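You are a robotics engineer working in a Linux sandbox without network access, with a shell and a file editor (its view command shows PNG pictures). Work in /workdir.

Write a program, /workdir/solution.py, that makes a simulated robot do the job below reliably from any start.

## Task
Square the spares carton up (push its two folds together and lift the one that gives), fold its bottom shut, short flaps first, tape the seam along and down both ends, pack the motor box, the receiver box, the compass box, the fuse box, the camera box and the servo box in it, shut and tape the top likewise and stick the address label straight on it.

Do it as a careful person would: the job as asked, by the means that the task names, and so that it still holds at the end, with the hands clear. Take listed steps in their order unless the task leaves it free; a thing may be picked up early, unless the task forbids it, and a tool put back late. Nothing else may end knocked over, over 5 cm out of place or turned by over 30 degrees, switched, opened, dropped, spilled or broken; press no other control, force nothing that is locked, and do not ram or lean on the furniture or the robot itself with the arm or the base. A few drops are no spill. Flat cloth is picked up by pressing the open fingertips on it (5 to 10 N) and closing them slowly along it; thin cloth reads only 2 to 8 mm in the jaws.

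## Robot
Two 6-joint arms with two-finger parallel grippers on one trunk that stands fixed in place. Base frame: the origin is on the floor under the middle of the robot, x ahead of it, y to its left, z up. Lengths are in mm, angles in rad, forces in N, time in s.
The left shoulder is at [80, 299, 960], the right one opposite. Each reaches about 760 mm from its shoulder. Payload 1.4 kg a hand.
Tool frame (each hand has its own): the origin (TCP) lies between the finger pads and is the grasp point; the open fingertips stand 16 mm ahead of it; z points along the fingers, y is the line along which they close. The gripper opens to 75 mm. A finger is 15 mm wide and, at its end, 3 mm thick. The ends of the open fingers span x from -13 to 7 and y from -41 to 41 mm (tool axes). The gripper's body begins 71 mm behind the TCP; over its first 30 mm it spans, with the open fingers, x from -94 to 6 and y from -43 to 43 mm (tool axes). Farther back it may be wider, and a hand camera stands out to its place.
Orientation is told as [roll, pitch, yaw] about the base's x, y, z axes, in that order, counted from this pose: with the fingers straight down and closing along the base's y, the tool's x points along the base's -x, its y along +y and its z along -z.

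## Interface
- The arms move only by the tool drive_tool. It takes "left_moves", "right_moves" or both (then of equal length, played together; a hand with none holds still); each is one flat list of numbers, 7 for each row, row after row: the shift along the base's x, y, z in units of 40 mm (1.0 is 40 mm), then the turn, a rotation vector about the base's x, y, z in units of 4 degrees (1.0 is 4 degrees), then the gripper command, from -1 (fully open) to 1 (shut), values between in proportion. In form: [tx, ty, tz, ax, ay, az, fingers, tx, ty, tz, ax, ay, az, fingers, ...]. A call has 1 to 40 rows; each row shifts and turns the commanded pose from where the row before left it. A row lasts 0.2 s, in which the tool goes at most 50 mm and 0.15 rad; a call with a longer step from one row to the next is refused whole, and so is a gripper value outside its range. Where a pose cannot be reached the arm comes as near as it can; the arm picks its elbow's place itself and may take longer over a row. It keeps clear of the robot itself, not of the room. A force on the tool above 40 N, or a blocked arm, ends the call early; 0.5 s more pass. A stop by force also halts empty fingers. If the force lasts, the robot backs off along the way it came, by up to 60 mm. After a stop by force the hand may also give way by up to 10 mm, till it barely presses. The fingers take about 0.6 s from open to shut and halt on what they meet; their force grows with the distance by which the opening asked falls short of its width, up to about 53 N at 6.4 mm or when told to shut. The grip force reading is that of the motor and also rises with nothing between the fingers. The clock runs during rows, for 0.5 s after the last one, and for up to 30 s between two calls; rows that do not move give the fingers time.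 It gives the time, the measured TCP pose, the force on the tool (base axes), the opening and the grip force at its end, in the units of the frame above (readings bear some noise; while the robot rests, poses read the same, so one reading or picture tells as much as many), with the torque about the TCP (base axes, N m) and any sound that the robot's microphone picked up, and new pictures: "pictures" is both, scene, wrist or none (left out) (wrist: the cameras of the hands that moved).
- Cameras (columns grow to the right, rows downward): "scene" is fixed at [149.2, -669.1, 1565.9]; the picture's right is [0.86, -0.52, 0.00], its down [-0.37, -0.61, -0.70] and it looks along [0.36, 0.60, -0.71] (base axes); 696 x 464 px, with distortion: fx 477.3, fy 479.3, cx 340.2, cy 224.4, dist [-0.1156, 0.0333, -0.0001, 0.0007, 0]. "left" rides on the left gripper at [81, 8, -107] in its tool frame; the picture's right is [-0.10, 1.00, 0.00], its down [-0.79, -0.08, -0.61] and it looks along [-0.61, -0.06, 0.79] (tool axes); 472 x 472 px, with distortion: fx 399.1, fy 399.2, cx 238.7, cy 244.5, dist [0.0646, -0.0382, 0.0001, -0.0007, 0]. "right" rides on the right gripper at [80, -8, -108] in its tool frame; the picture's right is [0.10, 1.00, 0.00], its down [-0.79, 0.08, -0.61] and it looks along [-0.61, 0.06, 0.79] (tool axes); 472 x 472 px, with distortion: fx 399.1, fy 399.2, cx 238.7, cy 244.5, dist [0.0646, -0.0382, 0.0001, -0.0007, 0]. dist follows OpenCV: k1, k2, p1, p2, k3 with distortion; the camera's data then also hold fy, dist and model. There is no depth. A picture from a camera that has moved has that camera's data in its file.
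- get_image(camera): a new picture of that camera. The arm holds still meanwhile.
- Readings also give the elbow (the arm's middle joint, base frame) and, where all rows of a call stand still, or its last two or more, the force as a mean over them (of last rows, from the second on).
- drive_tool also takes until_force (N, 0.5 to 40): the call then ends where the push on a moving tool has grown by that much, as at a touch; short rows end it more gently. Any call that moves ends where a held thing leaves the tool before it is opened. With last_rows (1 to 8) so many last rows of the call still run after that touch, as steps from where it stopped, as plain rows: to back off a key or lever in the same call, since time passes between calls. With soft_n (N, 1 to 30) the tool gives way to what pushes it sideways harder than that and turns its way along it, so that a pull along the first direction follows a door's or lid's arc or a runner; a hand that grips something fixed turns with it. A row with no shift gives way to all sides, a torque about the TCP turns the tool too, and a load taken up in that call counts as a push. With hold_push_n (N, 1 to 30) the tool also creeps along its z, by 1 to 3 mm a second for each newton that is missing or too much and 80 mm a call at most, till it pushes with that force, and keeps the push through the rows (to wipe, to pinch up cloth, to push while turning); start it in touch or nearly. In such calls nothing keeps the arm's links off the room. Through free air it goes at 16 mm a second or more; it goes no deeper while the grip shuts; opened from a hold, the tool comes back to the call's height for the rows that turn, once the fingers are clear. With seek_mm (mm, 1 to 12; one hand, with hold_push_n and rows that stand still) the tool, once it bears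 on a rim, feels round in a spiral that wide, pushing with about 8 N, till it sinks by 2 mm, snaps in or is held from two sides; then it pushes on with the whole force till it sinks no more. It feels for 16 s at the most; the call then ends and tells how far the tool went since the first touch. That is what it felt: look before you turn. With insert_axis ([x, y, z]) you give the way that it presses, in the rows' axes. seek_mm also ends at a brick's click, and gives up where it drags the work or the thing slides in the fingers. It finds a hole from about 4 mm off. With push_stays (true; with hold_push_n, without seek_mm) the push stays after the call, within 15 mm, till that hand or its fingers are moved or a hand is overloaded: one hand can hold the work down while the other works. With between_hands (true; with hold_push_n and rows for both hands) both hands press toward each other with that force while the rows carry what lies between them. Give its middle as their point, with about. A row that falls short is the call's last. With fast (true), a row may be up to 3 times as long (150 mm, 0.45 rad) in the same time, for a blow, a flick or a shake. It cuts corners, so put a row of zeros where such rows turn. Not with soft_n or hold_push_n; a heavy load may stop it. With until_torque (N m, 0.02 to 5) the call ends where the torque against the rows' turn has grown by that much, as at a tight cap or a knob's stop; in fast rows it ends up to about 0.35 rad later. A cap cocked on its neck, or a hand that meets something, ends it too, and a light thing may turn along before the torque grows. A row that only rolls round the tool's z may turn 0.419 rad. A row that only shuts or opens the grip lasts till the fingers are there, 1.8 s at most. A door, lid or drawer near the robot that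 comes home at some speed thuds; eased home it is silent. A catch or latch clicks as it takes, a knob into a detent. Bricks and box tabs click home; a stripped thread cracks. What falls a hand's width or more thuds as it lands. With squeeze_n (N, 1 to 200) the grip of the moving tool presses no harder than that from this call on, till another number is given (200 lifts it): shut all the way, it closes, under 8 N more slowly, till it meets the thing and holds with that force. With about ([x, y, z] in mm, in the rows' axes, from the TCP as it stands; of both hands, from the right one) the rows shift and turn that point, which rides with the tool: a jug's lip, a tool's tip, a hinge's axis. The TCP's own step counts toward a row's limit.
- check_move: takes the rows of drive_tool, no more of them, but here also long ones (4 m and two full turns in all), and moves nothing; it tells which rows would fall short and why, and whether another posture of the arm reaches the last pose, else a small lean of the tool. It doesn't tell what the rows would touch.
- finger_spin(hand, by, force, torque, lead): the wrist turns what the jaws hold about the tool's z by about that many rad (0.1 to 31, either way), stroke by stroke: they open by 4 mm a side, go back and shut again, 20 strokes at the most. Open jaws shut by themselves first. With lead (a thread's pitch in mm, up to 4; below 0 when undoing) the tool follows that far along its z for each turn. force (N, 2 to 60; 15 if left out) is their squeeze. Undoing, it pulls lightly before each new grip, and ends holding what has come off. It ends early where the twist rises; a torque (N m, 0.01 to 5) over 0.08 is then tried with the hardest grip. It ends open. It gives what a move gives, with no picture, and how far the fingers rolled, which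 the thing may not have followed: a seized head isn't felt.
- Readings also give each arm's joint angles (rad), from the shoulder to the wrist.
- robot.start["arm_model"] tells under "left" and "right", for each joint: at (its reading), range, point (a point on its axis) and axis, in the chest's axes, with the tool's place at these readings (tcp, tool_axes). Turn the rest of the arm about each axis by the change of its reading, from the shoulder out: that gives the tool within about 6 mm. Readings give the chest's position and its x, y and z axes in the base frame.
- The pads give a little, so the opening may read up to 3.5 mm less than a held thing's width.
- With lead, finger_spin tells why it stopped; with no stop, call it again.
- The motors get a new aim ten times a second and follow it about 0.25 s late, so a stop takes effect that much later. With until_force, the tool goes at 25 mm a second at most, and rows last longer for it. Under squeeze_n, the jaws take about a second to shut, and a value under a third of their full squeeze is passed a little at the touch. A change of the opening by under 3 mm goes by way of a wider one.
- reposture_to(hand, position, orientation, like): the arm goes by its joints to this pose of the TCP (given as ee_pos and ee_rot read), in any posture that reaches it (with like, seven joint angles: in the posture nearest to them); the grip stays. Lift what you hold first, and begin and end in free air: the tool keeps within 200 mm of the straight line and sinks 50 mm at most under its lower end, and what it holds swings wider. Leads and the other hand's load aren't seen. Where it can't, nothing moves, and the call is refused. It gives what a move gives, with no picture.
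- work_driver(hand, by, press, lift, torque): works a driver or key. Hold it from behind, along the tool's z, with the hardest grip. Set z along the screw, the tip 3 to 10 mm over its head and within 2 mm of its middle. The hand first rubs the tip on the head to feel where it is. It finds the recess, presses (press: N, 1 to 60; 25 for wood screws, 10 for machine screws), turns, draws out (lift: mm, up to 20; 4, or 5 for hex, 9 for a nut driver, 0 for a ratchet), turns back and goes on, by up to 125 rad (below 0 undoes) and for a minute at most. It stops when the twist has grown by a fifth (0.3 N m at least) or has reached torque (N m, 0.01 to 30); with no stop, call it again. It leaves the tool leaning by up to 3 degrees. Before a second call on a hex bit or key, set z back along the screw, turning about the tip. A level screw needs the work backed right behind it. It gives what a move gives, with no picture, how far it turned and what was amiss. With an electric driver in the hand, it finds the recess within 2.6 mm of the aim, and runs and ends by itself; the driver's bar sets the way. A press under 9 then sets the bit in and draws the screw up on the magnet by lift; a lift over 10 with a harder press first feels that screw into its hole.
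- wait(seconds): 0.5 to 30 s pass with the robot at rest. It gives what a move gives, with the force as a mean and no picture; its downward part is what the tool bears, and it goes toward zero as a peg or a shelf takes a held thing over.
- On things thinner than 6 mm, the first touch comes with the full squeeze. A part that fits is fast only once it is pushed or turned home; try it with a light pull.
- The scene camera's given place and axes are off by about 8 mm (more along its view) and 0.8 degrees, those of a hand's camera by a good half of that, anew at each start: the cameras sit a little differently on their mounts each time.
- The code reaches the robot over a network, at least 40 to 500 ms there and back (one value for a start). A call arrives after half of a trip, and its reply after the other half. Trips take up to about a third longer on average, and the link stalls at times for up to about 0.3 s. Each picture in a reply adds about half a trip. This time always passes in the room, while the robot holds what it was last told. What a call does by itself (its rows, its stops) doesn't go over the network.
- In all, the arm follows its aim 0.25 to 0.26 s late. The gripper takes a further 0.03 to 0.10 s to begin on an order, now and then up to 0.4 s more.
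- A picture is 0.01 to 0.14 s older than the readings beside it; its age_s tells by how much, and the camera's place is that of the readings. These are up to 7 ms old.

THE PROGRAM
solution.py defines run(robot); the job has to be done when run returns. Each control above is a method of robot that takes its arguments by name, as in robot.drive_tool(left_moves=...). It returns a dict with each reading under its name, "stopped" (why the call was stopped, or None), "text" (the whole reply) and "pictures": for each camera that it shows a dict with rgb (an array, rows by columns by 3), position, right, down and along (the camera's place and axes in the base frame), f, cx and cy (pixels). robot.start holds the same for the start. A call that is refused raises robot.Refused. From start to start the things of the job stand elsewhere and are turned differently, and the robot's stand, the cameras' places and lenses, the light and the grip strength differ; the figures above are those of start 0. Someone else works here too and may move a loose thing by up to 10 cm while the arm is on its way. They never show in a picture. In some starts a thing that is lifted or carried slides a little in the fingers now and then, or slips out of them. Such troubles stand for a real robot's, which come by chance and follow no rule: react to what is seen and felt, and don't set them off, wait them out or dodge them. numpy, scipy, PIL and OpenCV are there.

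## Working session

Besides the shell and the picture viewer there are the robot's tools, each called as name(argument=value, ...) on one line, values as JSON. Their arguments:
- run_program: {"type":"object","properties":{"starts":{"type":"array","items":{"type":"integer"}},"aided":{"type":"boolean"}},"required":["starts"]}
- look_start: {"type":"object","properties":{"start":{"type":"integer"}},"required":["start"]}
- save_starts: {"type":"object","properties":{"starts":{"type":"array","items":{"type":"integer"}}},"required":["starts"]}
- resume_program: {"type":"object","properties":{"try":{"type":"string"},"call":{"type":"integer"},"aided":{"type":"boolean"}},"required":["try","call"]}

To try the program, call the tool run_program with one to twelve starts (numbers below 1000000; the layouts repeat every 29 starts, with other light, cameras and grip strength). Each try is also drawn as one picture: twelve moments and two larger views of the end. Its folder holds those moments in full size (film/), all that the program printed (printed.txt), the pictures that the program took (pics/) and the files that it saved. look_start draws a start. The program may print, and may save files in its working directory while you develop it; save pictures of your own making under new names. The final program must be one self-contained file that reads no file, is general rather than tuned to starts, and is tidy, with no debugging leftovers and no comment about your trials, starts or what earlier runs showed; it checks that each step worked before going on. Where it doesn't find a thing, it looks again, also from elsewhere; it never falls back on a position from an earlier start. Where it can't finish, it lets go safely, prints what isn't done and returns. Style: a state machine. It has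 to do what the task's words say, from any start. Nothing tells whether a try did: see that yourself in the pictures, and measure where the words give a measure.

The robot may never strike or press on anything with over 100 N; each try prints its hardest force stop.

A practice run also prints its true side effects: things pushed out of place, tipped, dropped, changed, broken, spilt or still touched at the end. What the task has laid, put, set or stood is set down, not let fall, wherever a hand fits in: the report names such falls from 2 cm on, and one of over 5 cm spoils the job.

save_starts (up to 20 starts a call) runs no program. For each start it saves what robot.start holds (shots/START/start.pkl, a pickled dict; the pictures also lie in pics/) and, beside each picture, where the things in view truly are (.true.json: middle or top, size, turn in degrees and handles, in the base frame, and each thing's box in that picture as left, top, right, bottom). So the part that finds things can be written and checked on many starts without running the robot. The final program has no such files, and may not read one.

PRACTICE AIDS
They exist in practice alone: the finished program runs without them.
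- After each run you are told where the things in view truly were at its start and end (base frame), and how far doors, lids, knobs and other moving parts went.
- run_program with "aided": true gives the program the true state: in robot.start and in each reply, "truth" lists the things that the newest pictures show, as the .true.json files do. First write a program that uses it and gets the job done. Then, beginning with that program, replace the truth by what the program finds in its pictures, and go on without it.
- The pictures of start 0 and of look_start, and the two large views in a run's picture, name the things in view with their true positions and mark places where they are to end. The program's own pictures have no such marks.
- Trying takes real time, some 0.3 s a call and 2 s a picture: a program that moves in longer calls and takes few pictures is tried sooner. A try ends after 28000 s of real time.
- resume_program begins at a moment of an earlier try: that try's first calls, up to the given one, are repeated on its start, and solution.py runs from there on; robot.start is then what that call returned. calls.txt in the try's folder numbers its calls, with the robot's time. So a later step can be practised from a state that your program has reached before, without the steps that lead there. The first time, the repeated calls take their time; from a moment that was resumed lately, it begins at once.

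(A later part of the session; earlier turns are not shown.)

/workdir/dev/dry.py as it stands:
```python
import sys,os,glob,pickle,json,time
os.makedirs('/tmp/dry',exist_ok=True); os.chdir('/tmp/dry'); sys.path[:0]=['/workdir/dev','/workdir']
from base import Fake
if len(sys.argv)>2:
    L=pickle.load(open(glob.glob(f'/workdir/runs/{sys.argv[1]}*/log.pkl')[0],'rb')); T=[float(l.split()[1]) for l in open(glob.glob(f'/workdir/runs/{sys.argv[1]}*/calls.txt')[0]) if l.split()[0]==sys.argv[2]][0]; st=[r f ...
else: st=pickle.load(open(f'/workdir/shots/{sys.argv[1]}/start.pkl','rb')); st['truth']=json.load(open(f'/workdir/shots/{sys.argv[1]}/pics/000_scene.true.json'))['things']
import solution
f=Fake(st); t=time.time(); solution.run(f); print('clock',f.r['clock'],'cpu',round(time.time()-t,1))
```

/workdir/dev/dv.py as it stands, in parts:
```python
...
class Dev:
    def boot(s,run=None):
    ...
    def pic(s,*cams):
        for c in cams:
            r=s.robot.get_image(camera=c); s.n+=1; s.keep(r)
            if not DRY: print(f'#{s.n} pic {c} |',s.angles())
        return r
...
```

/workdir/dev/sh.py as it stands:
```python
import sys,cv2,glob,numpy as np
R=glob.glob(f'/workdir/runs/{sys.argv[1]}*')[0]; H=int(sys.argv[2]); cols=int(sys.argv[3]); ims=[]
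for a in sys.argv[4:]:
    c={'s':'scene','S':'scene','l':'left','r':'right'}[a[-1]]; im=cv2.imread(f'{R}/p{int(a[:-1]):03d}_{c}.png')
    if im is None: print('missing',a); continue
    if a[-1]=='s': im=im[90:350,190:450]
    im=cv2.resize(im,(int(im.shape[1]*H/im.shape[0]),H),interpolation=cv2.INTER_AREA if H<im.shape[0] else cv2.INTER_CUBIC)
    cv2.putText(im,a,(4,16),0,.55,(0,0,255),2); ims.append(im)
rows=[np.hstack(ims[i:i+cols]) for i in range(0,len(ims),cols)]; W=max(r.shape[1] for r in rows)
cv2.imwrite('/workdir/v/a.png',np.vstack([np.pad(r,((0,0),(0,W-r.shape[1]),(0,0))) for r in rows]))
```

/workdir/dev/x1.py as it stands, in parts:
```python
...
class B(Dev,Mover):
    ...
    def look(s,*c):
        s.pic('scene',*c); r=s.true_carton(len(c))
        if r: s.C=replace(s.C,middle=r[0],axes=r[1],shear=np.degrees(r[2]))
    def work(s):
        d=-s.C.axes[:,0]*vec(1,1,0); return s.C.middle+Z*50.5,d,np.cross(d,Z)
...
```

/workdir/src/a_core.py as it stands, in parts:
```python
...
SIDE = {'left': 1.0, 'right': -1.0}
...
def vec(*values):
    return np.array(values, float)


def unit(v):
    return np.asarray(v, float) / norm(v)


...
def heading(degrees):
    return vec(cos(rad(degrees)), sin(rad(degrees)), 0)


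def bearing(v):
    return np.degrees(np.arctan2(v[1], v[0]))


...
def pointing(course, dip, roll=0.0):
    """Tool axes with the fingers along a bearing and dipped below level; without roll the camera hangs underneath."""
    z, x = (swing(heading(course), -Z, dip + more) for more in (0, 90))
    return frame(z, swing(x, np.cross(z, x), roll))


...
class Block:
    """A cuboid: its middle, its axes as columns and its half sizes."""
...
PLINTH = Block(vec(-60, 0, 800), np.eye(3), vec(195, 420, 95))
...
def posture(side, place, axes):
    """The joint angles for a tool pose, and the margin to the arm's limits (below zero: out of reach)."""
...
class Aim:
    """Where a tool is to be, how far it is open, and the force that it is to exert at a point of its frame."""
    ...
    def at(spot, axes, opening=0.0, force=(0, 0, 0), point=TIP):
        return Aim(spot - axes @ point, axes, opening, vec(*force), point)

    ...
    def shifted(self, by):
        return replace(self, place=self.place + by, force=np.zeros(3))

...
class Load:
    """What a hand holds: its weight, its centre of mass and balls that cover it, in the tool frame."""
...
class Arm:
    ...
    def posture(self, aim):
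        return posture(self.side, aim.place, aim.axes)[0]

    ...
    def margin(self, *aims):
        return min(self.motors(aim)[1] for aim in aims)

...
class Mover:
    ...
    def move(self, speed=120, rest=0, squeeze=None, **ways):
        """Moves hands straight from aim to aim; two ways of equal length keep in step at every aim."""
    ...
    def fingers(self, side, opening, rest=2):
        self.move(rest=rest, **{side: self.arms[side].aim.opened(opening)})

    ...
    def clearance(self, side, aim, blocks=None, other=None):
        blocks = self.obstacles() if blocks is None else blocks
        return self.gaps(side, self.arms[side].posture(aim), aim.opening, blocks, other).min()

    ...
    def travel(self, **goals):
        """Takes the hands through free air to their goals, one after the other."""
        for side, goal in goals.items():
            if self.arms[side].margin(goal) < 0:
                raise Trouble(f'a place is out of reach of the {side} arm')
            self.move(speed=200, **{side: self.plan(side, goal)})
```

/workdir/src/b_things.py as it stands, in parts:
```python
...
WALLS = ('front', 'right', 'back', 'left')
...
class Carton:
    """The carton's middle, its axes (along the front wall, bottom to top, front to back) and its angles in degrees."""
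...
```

View /workdir/v/a.png

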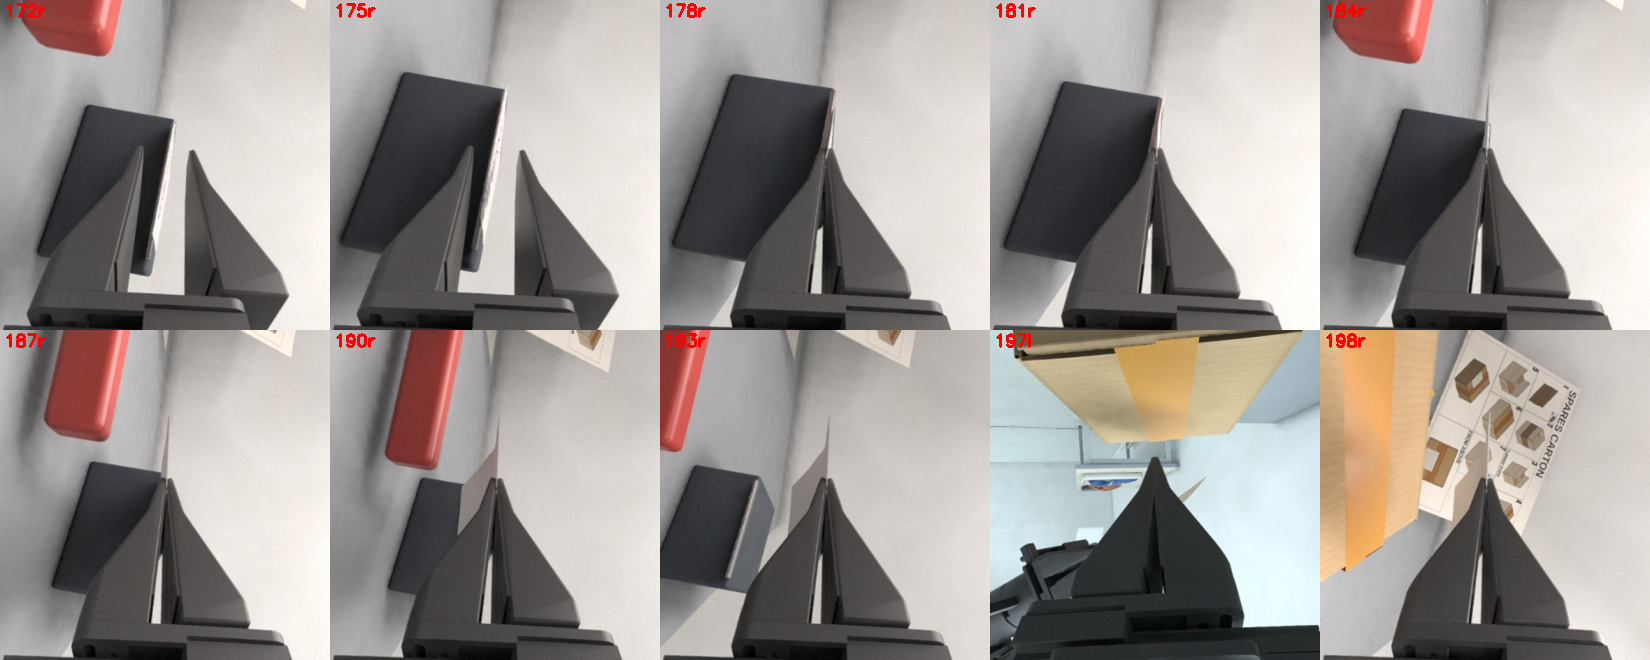

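```bash
cd /workdir; cat > solution.py <<'E'
import sys; sys.path.insert(0,'/workdir/dev')
from x1 import *
def run(robot):
    b=B(robot).boot('028'); b.gun=[]; b.watch=['address label']
    u=heading(-71); b.C=Carton(vec(428,-3,871),np.c_[u,-Z,np.cross(u,-Z)],90,{(k,-1):90 for k in WALLS})
    o,d,f=b.work(); o=o+Z*1.5; pt=vec(-3,0,8); b.right.load=Load()
    p=o-f*58+d*45; e=heading(-38); n=np.cross(Z,e)
    Q=lambda z,w=0,s=0:Aim.at(p+Z*z-heading(20)*s,pointing(20,9,90),w,point=pt)
    L=lambda s,t,z,F=0:Aim.at(p+e*s+n*(10+t)+Z*z,pointing(-75,55,-20),0,-Z*F)
    b.travel(left=L(50,0,110).shifted(vec(10,60,0))); b.move(right=Q(60)); b.look('left')
    for z in (35,20,8): b.move(right=Q(z),speed=40); b.look('left')
    b.move(left=[L(60,0,30),L(60,0,0),L(60,0,0,5)],speed=60); b.look('left')
    b.fingers('right',10); b.look('left')
    b.move(right=Q(8,10,15),speed=30); b.look('left')
    b.move(right=Q(8,10,50),speed=30); b.look('left')
    b.move(right=Q(30,10,90))
    b.move(left=[L(60,0,0),L(60,0,30),L(0,0,30)],speed=60); b.look('left')
    b.move(left=[L(0,0,0),L(0,0,0,5),L(0,0,0),L(20,0,80)],speed=60); b.look('left','right')
E
python3 dev/dry.py 028 198 2>&1 | grep -v '^    \|File' | tail -12
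```

```text
resumed 195 278.4 278.4
  .. #212 right gap -0 row 0/3 finger 22
clock 300.4 cpu 0.2
```

resume_program(try="028_start0", call=198, aided=true)

```text
start 0: the program ran to its end; ended at 303 s after 33 calls; force stops 0; side effects: none; picture: runs/029_start0/film.png
truly, at the start (base frame, mm): spares carton middle [465.0, 122.0, 742.0], turned -81.0 degrees; motor box middle [559.0, 411.0, 759.0], turned -7.0 degrees; spares carton inside top [421.0, 115.0, 823.0], turned -81.0 degrees; receiver box middle [473.0, 306.0, 752.0], turned -152.0 degrees; compass box middle [708.0, 99.0, 754.0], turned 151.0 degrees; fuse box middle [570.0, 327.0, 753.0], turned 9.0 degrees; camera box middle [689.0, 471.0, 758.0], turned 60.0 degrees; servo box middle [639.0, 235.0, 754.0], turned -5.0 degrees; address label middle [529.0, -457.0, 815.0], turned -121.0 degrees; spares carton back bottom flap middle [401.0, -51.0, 751.0], turned to 0.0 degrees (shut 90.0, open 0.0); spares carton right bottom flap middle [410.0, -80.0, 745.0], turned to -0.0 degrees (shut 90.0, open 0.0); spares carton left bottom flap middle [374.0, 137.0, 748.0], turned to 0.0 degrees (shut 90.0, open 0.0); spares carton left wall middle [460.0, 151.0, 748.0], turned to 2.0 degrees (shut 90.0, open 0.0); spares carton front bottom flap middle [375.0, 107.0, 742.0], turned to 0.0 degrees (shut 90.0, open 0.0); spares carton left top flap middle [547.0, 166.0, 748.0], turned to 0.0 degrees (shut 90.0, open 0.0); spares carton back wall middle [491.0, -36.0, 751.0], turned to 178.0 degrees (shut 90.0, open 0.0)
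truly, at the end (base frame, mm): spares carton middle [352.0, -30.0, 871.0], turned -71.0 degrees; motor box middle [559.0, 411.0, 759.0], turned -7.0 degrees; spares carton inside top [429.0, -3.0, 916.0], turned -71.0 degrees; receiver box middle [416.0, 296.0, 752.0], turned -156.0 degrees; compass box middle [708.0, 99.0, 754.0], turned 151.0 degrees; fuse box middle [570.0, 327.0, 753.0], turned 9.0 degrees; camera box middle [689.0, 471.0, 758.0], turned 60.0 degrees; servo box middle [639.0, 235.0, 754.0], turned -5.0 degrees; address label middle [404.0, 1.0, 925.0], turned -127.0 degrees; spares carton front bottom flap middle [390.0, -17.0, 922.0], turned to 90.2 degrees (shut 90.0, open 0.0); spares carton left bottom flap middle [405.0, 66.0, 918.0], turned to 89.9 degrees (shut 90.0, open 0.0); spares carton back bottom flap middle [467.0, 13.0, 922.0], turned to 90.1 degrees (shut 90.0, open 0.0); spares carton right bottom flap middle [451.0, -69.0, 918.0], turned to 89.9 degrees (shut 90.0, open 0.0); spares carton left wall middle [391.0, 104.0, 871.0], turned to 90.9 degrees (shut 90.0, open 0.0); spares carton front top flap middle [352.0, -30.0, 780.0], turned to 0.7 degrees (shut 90.0, open 0.0); spares carton back wall middle [505.0, 27.0, 871.0], turned to 89.1 degrees (shut 90.0, open 0.0)
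truly, parts that move: spares carton back bottom flap turns from 90 (shut) to 0 (open) degrees: 0 at the start, 0 to 90.2 on the way, 90.1 at the end; spares carton right bottom flap turns from 90 (shut) to 0 (open) degrees: -0 at the start, -0 to 89.9 on the way, 89.9 at the end; spares carton left bottom flap turns from 90 (shut) to 0 (open) degrees: 0 at the start, 0 to 89.9 on the way, 89.9 at the end; spares carton left wall turns from 90 (shut) to 0 (open) degrees: 2 at the start, 2 to 90.9 on the way, 90.9 at the end; spares carton front bottom flap turns from 90 (shut) to 0 (open) degrees: 0 at the start, 0 to 90.2 on the way, 90.2 at the end; spares carton left top flap turns from 90 (shut) to 0 (open) degrees: 0 at the start, 0 to 0 on the way, 0 at the end; spares carton back wall turns from 90 (shut) to 0 (open) degrees: 178 at the start, 89.1 to 178 on the way, 89.1 at the end; spares carton front top flap turns from 90 (shut) to 0 (open) degrees: 0.9 at the start, 0.7 to 0.9 on the way, 0.7 at the end
```

```bash
cd /workdir; dev/lg 029 260 | grep -v '\.\. #' | grep -v 'pic \|carton' | sed 's/bb=90 fb=90//; s/lb=90 rb=90 th=91//'; python3 dev/sh.py 029 330 5 $(ls runs/029_start0 | grep 'right\|left' | tail -10 | sed 's/p//; s/_left.png/l/; s/_right.png/r/')
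```

```text
resumed 195 278.4 278.7
#199 t=280 L[413 57 1032] e[-1 -1 -1] r1 F[-2 1 -2] w0 | address label:[415 -14 1023] y-114 t35   
#200 t=282 R[359 21 984] e[1 -0 1] r0 F[2 2 0] w0 | address label:[401 1 962] y-127 t25   
#203 t=283 R[358 20 960] e[-0 -0 2] r0 F[0 -0 1] w0 | address label:[401 1 943] y-127 t19  rb=90 th=91 
#206 t=284 R[358 21 944] e[-1 -0 1] r0 F[0 -1 0] w0 | address label:[404 0 935] y-127 t12  rb=90 th=91 
#209 t=286 R[359 20 933] e[0 -1 2] r0 F[0 2 1] w0 | address label:[404 1 929] y-127 t8  rb=90 th=91 
#212 t=289 L[413 -7 929] e[1 1 6] r0 F[-2 3 8] w0 | address label:[404 1 929] y-127 t9  rb=90 th=91 
#215 t=291 R[358 21 937] e[-0 0 6] r1 F[0 1 0] w10 | address label:[404 1 930] y-127 t0  rb=90 th=91 
#218 t=293 R[347 16 937] e[3 1 6] r1 F[1 -0 0] w10 | address label:[404 1 928] y-127 t0  rb=90 th=91 
#221 t=295 R[311 3 929] e[-0 -0 -2] r0 F[0 1 1] w10 | address label:[403 1 926] y-127 t0  rb=90 th=91 
#224 t=296 R[275 -10 953] e[1 0 -0] r0 F[1 1 -3] w10 | address label:[403 1 926] y-127 t0  rb=90 th=91 
#225 t=299 L[364 28 950] e[-1 -0 -3] r0 F[1 -1 1] w0 | address label:[403 1 925] y-127 t0  rb=90 th=91 
#228 t=302 L[381 17 1002] e[1 1 -1] r0 F[-2 1 -2] w0 | address label:[404 1 925] y-127 t0   
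```

View /workdir/v/a.png

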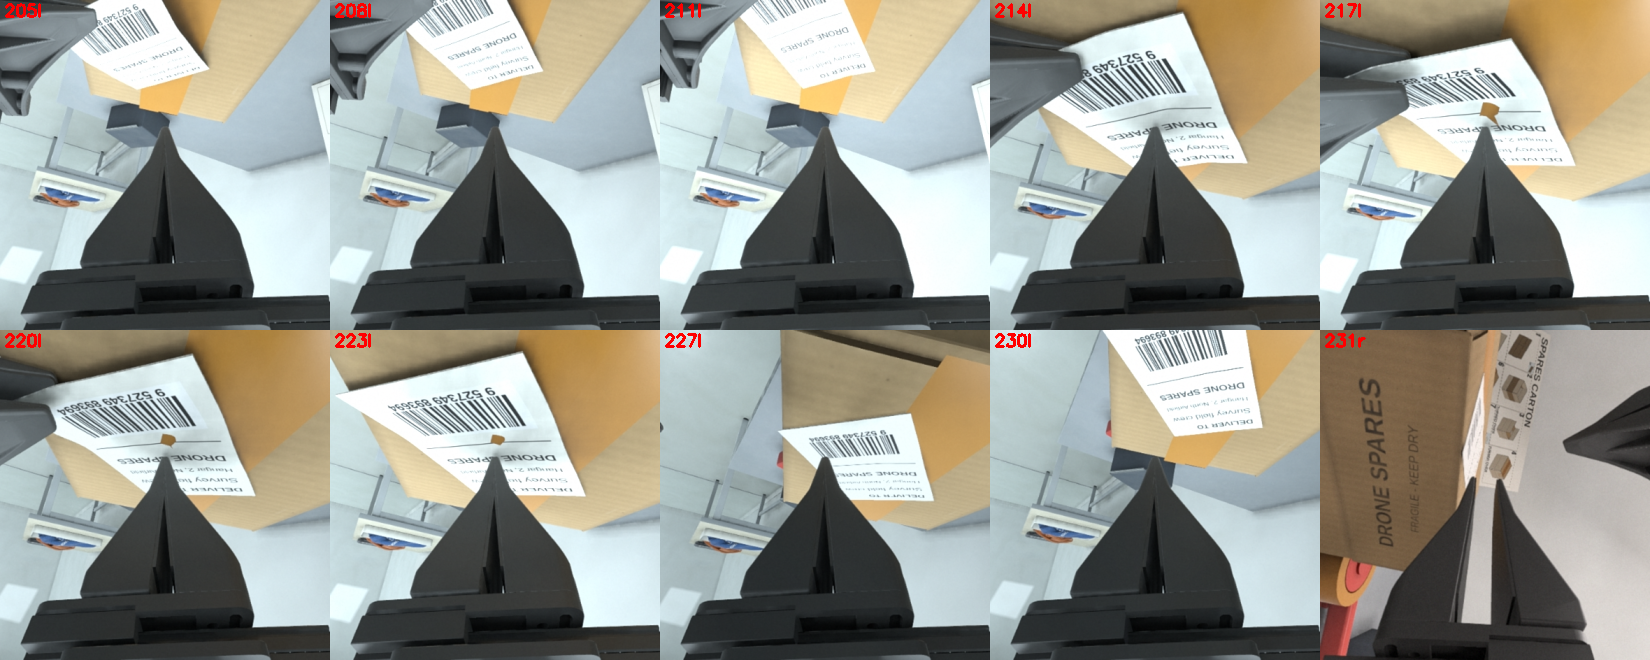

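```bash
cd /workdir; cat > solution.py <<'E'
import sys; sys.path.insert(0,'/workdir/dev')
from dv import *
class B(Dev,Mover):
    def obstacles(s): return [PLINTH,Block(vec(500,0,770),np.eye(3),vec(500,900,50)),Block(vec(800,0,900),np.eye(3),vec(200,500,200))]
def run(robot):
    b=B(robot).boot(); rng=np.random.default_rng(1)
    home={h:Aim.at(vec(300,SIDE[h]*430,960),pointing(SIDE[h]*20,75),75) for h in SIDE}
    b.travel(right=home['right']); b.pic('scene')
    for h in ('left','right'):
        arm=b.arms[h]; P=[]
        while len(P)<14:
            tg=vec(rng.uniform(400,550),rng.uniform(100,380) if h=='left' else rng.uniform(-50,180),750)
            R=pointing(bearing(tg-vec(60,300*SIDE[h],0))+rng.uniform(-70,70),rng.uniform(45,115),rng.uniform(-80,80))
            dr=R@unit(vec(-.3,0,.95)); cam=tg-dr*rng.uniform(280,400); a=Aim(cam-R@vec(81,0,-107),R,[75,0][len(P)%4==0])
            if arm.margin(a)>.15 and b.clearance(h,a)>25: P.append(a)
        q=arm.posture(arm.aim)
        while P:
            a=min(P,key=lambda a:norm(arm.posture(a)-q)); P=[p for p in P if p is not a]; q=arm.posture(a)
            b.travel(**{h:a}); b.move(rest=1,**{h:a}); b.pic(h)
            if len(P)%2==0: b.pic('scene')
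        b.travel(**{h:home[h]})
E
python3 dev/dry.py 1 2>&1 | tail -3
```

```text
clock 88.9 cpu 0.7
```

run_program(starts=[1,4,7,8], aided=true)

```text
start 1: the program ran to its end; ended at 124 s after 102 calls; force stops 0; side effects: none; picture: runs/030_start1/film.png
truly, at the start (base frame, mm): spares carton middle [505.0, 117.0, 742.0], turned -102.0 degrees; motor box middle [462.0, 337.0, 759.0], turned -79.0 degrees; spares carton inside top [461.0, 127.0, 823.0], turned -102.0 degrees; receiver box middle [564.0, 432.0, 752.0], turned 179.0 degrees; compass box middle [555.0, 529.0, 754.0], turned 123.0 degrees; fuse box middle [488.0, 444.0, 753.0], turned -124.0 degrees; camera box middle [383.0, 482.0, 758.0], turned 82.0 degrees; servo box middle [625.0, 289.0, 754.0], turned -67.0 degrees; address label middle [600.0, -447.0, 815.0], turned -113.0 degrees; spares carton back bottom flap middle [381.0, -20.0, 751.0], turned to 0.0 degrees (shut 90.0, open 0.0); spares carton right bottom flap middle [379.0, -50.0, 745.0], turned to -0.0 degrees (shut 90.0, open 0.0); spares carton front bottom flap middle [416.0, 137.0, 742.0], turned to 0.0 degrees (shut 90.0, open 0.0); spares carton left bottom flap middle [426.0, 165.0, 748.0], turned to 0.0 degrees (shut 90.0, open 0.0); spares carton back wall middle [470.0, -39.0, 751.0], turned to 178.0 degrees (shut 90.0, open 0.0); spares carton right wall middle [464.0, -69.0, 745.0], turned to 2.0 degrees (shut 90.0, open 0.0); spares carton left wall middle [511.0, 146.0, 748.0], turned to 2.0 degrees (shut 90.0, open 0.0)
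truly, at the end (base frame, mm): spares carton middle [505.0, 117.0, 742.0], turned -102.0 degrees; motor box middle [462.0, 337.0, 759.0], turned -79.0 degrees; spares carton inside top [461.0, 127.0, 823.0], turned -102.0 degrees; receiver box middle [564.0, 432.0, 752.0], turned 179.0 degrees; compass box middle [555.0, 529.0, 754.0], turned 123.0 degrees; fuse box middle [488.0, 444.0, 753.0], turned -124.0 degrees; camera box middle [383.0, 482.0, 758.0], turned 82.0 degrees; servo box middle [625.0, 289.0, 754.0], turned -67.0 degrees; address label middle [600.0, -447.0, 815.0], turned -113.0 degrees; red tape gun middle [502.0, -271.0, 769.0], turned 10.0 degrees; spares carton left bottom flap middle [426.0, 165.0, 748.0], turned to 0.0 degrees (shut 90.0, open 0.0); spares carton front bottom flap middle [416.0, 137.0, 742.0], turned to 0.0 degrees (shut 90.0, open 0.0); label feeder middle [624.0, -458.0, 777.0], turned -113.0 degrees; spares carton left wall middle [511.0, 146.0, 748.0], turned to 2.0 degrees (shut 90.0, open 0.0)
truly, parts that move: spares carton back bottom flap turns from 90 (shut) to 0 (open) degrees: 0 at the start, 0 to 0 on the way, 0 at the end; spares carton right bottom flap turns from 90 (shut) to 0 (open) degrees: -0 at the start, -0 to -0 on the way, -0 at the end; spares carton front bottom flap turns from 90 (shut) to 0 (open) degrees: 0 at the start, 0 to 0 on the way, 0 at the end; spares carton left bottom flap turns from 90 (shut) to 0 (open) degrees: 0 at the start, 0 to 0 on the way, 0 at the end; spares carton back wall turns from 90 (shut) to 0 (open) degrees: 178 at the start, 178 to 178 on the way, 178 at the end; spares carton right wall turns from 90 (shut) to 0 (open) degrees: 2 at the start, 2 to 2 on the way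, 2 at the end; spares carton left wall turns from 90 (shut) to 0 (open) degrees: 2 at the start, 2 to 2 on the way, 2 at the end; spares carton left top flap turns from 90 (shut) to 0 (open) degrees: 0 at the start, 0 to 0 on the way, 0 at the end

start 4: the program ran to its end; ended at 124 s after 102 calls; force stops 0; side effects: none; picture: runs/030_start4/film.png
truly, at the start (base frame, mm): motor box middle [405.0, 237.0, 759.0], turned -95.0 degrees; spares carton inside top [538.0, 45.0, 823.0], turned -178.0 degrees; receiver box middle [427.0, 394.0, 752.0], turned -6.0 degrees; compass box middle [481.0, 303.0, 754.0], turned 159.0 degrees; fuse box middle [614.0, 260.0, 753.0], turned -144.0 degrees; camera box middle [655.0, 437.0, 758.0], turned 178.0 degrees; servo box middle [513.0, 436.0, 754.0], turned 140.0 degrees; address label middle [676.0, -459.0, 815.0], turned -89.0 degrees; spares carton back top flap middle [384.0, -97.0, 751.0], turned to 0.0 degrees (shut 90.0, open 0.0); spares carton back wall middle [381.0, -6.0, 751.0], turned to 178.0 degrees (shut 90.0, open 0.0); spares carton right bottom flap middle [347.0, 80.0, 745.0], turned to -0.0 degrees (shut 90.0, open 0.0); spares carton back bottom flap middle [377.0, 85.0, 751.0], turned to 0.0 degrees (shut 90.0, open 0.0); spares carton front top flap middle [544.0, -91.0, 742.0], turned to 0.0 degrees (shut 90.0, open 0.0); spares carton left top flap middle [574.0, -86.0, 748.0], turned to 0.0 degrees (shut 90.0, open 0.0); red tape gun middle [502.0, -271.0, 769.0], turned 10.0 degrees; spares carton left wall middle [570.0, 2.0, 748.0], turned to 2.0 degrees (shut 90.0, open 0.0)
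truly, at the end (base frame, mm): spares carton middle [540.0, 0.0, 742.0], turned -178.0 degrees; motor box middle [405.0, 237.0, 759.0], turned -95.0 degrees; spares carton inside top [538.0, 45.0, 823.0], turned -178.0 degrees; receiver box middle [427.0, 394.0, 752.0], turned -6.0 degrees; compass box middle [481.0, 303.0, 754.0], turned 159.0 degrees; fuse box middle [614.0, 260.0, 753.0], turned -144.0 degrees; camera box middle [655.0, 437.0, 758.0], turned 178.0 degrees; servo box middle [513.0, 436.0, 754.0], turned 140.0 degrees; address label middle [676.0, -459.0, 815.0], turned -89.0 degrees; red tape gun middle [502.0, -271.0, 769.0], turned 10.0 degrees; spares carton back top flap middle [384.0, -97.0, 751.0], turned to 0.0 degrees (shut 90.0, open 0.0); spares carton back bottom flap middle [377.0, 85.0, 751.0], turned to 0.0 degrees (shut 90.0, open 0.0); spares carton right bottom flap middle [347.0, 80.0, 745.0], turned to -0.0 degrees (shut 90.0, open 0.0)
truly, parts that move: spares carton back top flap turns from 90 (shut) to 0 (open) degrees: 0 at the start, 0 to 0 on the way, 0 at the end; spares carton back wall turns from 90 (shut) to 0 (open) degrees: 178 at the start, 178 to 178 on the way, 178 at the end; spares carton right bottom flap turns from 90 (shut) to 0 (open) degrees: -0 at the start, -0 to -0 on the way, -0 at the end; spares carton back bottom flap turns from 90 (shut) to 0 (open) degrees: 0 at the start, 0 to 0 on the way, 0 at the end; spares carton front top flap turns from 90 (shut) to 0 (open) degrees: 0 at the start, 0 to 0 on the way, 0 at the end; spares carton left top flap turns from 90 (shut) to 0 (open) degrees: 0 at the start, 0 to 0 on the way, 0 at the end; spares carton left wall turns from 90 (shut) to 0 (open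) degrees: 2 at the start, 2 to 2 on the way, 2 at the end; spares carton front bottom flap turns from 90 (shut) to 0 (open) degrees: 0 at the start, 0 to 0 on the way, 0 at the end

start 7: the program ran to its end; ended at 104 s after 102 calls; force stops 0; side effects: none; picture: runs/030_start7/film.png
truly, at the start (base frame, mm): spares carton middle [299.0, 133.0, 742.0], turned -73.0 degrees; motor box middle [476.0, 552.0, 759.0], turned -139.0 degrees; spares carton inside top [257.0, 121.0, 823.0], turned -73.0 degrees; receiver box middle [349.0, 452.0, 752.0], turned 129.0 degrees; compass box middle [554.0, 183.0, 754.0], turned 64.0 degrees; fuse box middle [513.0, 315.0, 753.0], turned -93.0 degrees; camera box middle [559.0, -8.0, 758.0], turned -17.0 degrees; servo box middle [374.0, 373.0, 754.0], turned -8.0 degrees; address label middle [477.0, -415.0, 815.0], turned -61.0 degrees; spares carton back bottom flap middle [258.0, -46.0, 751.0], turned to 0.0 degrees (shut 90.0, open 0.0); spares carton back wall middle [345.0, -20.0, 751.0], turned to 178.0 degrees (shut 90.0, open 0.0); spares carton front bottom flap middle [212.0, 107.0, 742.0], turned to 0.0 degrees (shut 90.0, open 0.0); spares carton back top flap middle [433.0, 6.0, 751.0], turned to 0.0 degrees (shut 90.0, open 0.0); spares carton left top flap middle [375.0, 187.0, 748.0], turned to 0.0 degrees (shut 90.0, open 0.0); spares carton left bottom flap middle [207.0, 137.0, 748.0], turned to 0.0 degrees (shut 90.0, open 0.0); spares carton left wall middle [291.0, 162.0, 748.0], turned to 2.0 degrees (shut 90.0, open 0.0)
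truly, at the end (base frame, mm): spares carton middle [299.0, 133.0, 742.0], turned -73.0 degrees; motor box middle [476.0, 552.0, 759.0], turned -139.0 degrees; spares carton inside top [257.0, 121.0, 823.0], turned -73.0 degrees; receiver box middle [349.0, 452.0, 752.0], turned 129.0 degrees; compass box middle [554.0, 183.0, 754.0], turned 64.0 degrees; fuse box middle [513.0, 315.0, 753.0], turned -93.0 degrees; camera box middle [559.0, -8.0, 758.0], turned -17.0 degrees; servo box middle [374.0, 373.0, 754.0], turned -8.0 degrees; address label middle [477.0, -415.0, 815.0], turned -61.0 degrees; label feeder middle [499.0, -402.0, 777.0], turned -61.0 degrees; red tape gun middle [402.0, -221.0, 769.0], turned 10.0 degrees; spares carton left top flap middle [375.0, 187.0, 748.0], turned to 0.0 degrees (shut 90.0, open 0.0); spares carton left wall middle [291.0, 162.0, 748.0], turned to 2.0 degrees (shut 90.0, open 0.0); spares carton front top flap middle [387.0, 160.0, 742.0], turned to 0.0 degrees (shut 90.0, open 0.0); spares carton left bottom flap middle [207.0, 137.0, 748.0], turned to 0.0 degrees (shut 90.0, open 0.0); spares carton back bottom flap middle [258.0, -46.0, 751.0], turned to 0.0 degrees (shut 90.0, open 0.0)
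truly, parts that move: spares carton back bottom flap turns from 90 (shut) to 0 (open) degrees: 0 at the start, 0 to 0 on the way, 0 at the end; spares carton back wall turns from 90 (shut) to 0 (open) degrees: 178 at the start, 178 to 178 on the way, 178 at the end; spares carton front bottom flap turns from 90 (shut) to 0 (open) degrees: 0 at the start, 0 to 0 on the way, 0 at the end; spares carton back top flap turns from 90 (shut) to 0 (open) degrees: 0 at the start, 0 to 0 on the way, 0 at the end; spares carton left top flap turns from 90 (shut) to 0 (open) degrees: 0 at the start, 0 to 0 on the way, 0 at the end; spares carton left bottom flap turns from 90 (shut) to 0 (open) degrees: 0 at the start, 0 to 0 on the way, 0 at the end; spares carton left wall turns from 90 (shut) to 0 (open) degrees: 2 at the start, 2 to 2 on the way, 2 at the end; spares carton front top flap turns from 90 (shut) to 0 (open) degrees: 0 at the start, 0 to 0 on the way, 0 at the end

start 8: the program ran to its end; ended at 116 s after 102 calls; force stops 0; side effects: none; picture: runs/030_start8/film.png
truly, at the start (base frame, mm): spares carton middle [446.0, 35.0, 742.0], turned 21.0 degrees; motor box middle [554.0, 264.0, 759.0], turned -103.0 degrees; spares carton inside top [461.0, -7.0, 823.0], turned 21.0 degrees; receiver box middle [359.0, 256.0, 752.0], turned 112.0 degrees; compass box middle [328.0, 410.0, 754.0], turned 9.0 degrees; fuse box middle [455.0, 419.0, 753.0], turned 67.0 degrees; camera box middle [672.0, 425.0, 758.0], turned 3.0 degrees; servo box middle [456.0, 287.0, 754.0], turned -145.0 degrees; address label middle [557.0, -489.0, 815.0], turned -60.0 degrees; spares carton left wall middle [417.0, 24.0, 748.0], turned to 2.0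 degrees (shut 90.0, open 0.0); spares carton left top flap middle [387.0, 106.0, 748.0], turned to 0.0 degrees (shut 90.0, open 0.0); spares carton left bottom flap middle [448.0, -58.0, 748.0], turned to 0.0 degrees (shut 90.0, open 0.0); spares carton front top flap middle [413.0, 120.0, 742.0], turned to 0.0 degrees (shut 90.0, open 0.0); spares carton front bottom flap middle [478.0, -51.0, 742.0], turned to 0.0 degrees (shut 90.0, open 0.0); red tape gun middle [502.0, -271.0, 769.0], turned 10.0 degrees; spares carton back wall middle [595.0, 91.0, 751.0], turned to 178.0 degrees (shut 90.0, open 0.0)
truly, at the end (base frame, mm): spares carton middle [446.0, 35.0, 742.0], turned 21.0 degrees; motor box middle [554.0, 264.0, 759.0], turned -103.0 degrees; spares carton inside top [461.0, -7.0, 823.0], turned 21.0 degrees; compass box middle [328.0, 410.0, 754.0], turned 9.0 degrees; fuse box middle [455.0, 419.0, 753.0], turned 67.0 degrees; camera box middle [672.0, 425.0, 758.0], turned 3.0 degrees; servo box middle [456.0, 287.0, 754.0], turned -145.0 degrees; address label middle [557.0, -489.0, 815.0], turned -60.0 degrees; red tape gun middle [502.0, -271.0, 769.0], turned 10.0 degrees; label feeder middle [579.0, -476.0, 777.0], turned -60.0 degrees; spares carton front top flap middle [413.0, 120.0, 742.0], turned to 0.0 degrees (shut 90.0, open 0.0); spares carton left top flap middle [387.0, 106.0, 748.0], turned to 0.0 degrees (shut 90.0, open 0.0); spares carton back top flap middle [563.0, 177.0, 751.0], turned to 0.0 degrees (shut 90.0, open 0.0)
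truly, parts that move: spares carton left wall turns from 90 (shut) to 0 (open) degrees: 2 at the start, 2 to 2 on the way, 2 at the end; spares carton left top flap turns from 90 (shut) to 0 (open) degrees: 0 at the start, 0 to 0 on the way, 0 at the end; spares carton left bottom flap turns from 90 (shut) to 0 (open) degrees: 0 at the start, 0 to 0 on the way, 0 at the end; spares carton front top flap turns from 90 (shut) to 0 (open) degrees: 0 at the start, 0 to 0 on the way, 0 at the end; spares carton front bottom flap turns from 90 (shut) to 0 (open) degrees: 0 at the start, 0 to 0 on the way, 0 at the end; spares carton back wall turns from 90 (shut) to 0 (open) degrees: 178 at the start, 178 to 178 on the way, 178 at the end; spares carton back top flap turns from 90 (shut) to 0 (open) degrees: 0 at the start, 0 to 0 on the way, 0 at the end; spares carton right top flap turns from 90 (shut) to 0 (open) degrees: -0 at the start, -0 to -0 on the way, -0 at the end
```

```bash
ls /workdir/runs | tail -5
```

```text
029_start0
030_start1
030_start4
030_start7
030_start8
```

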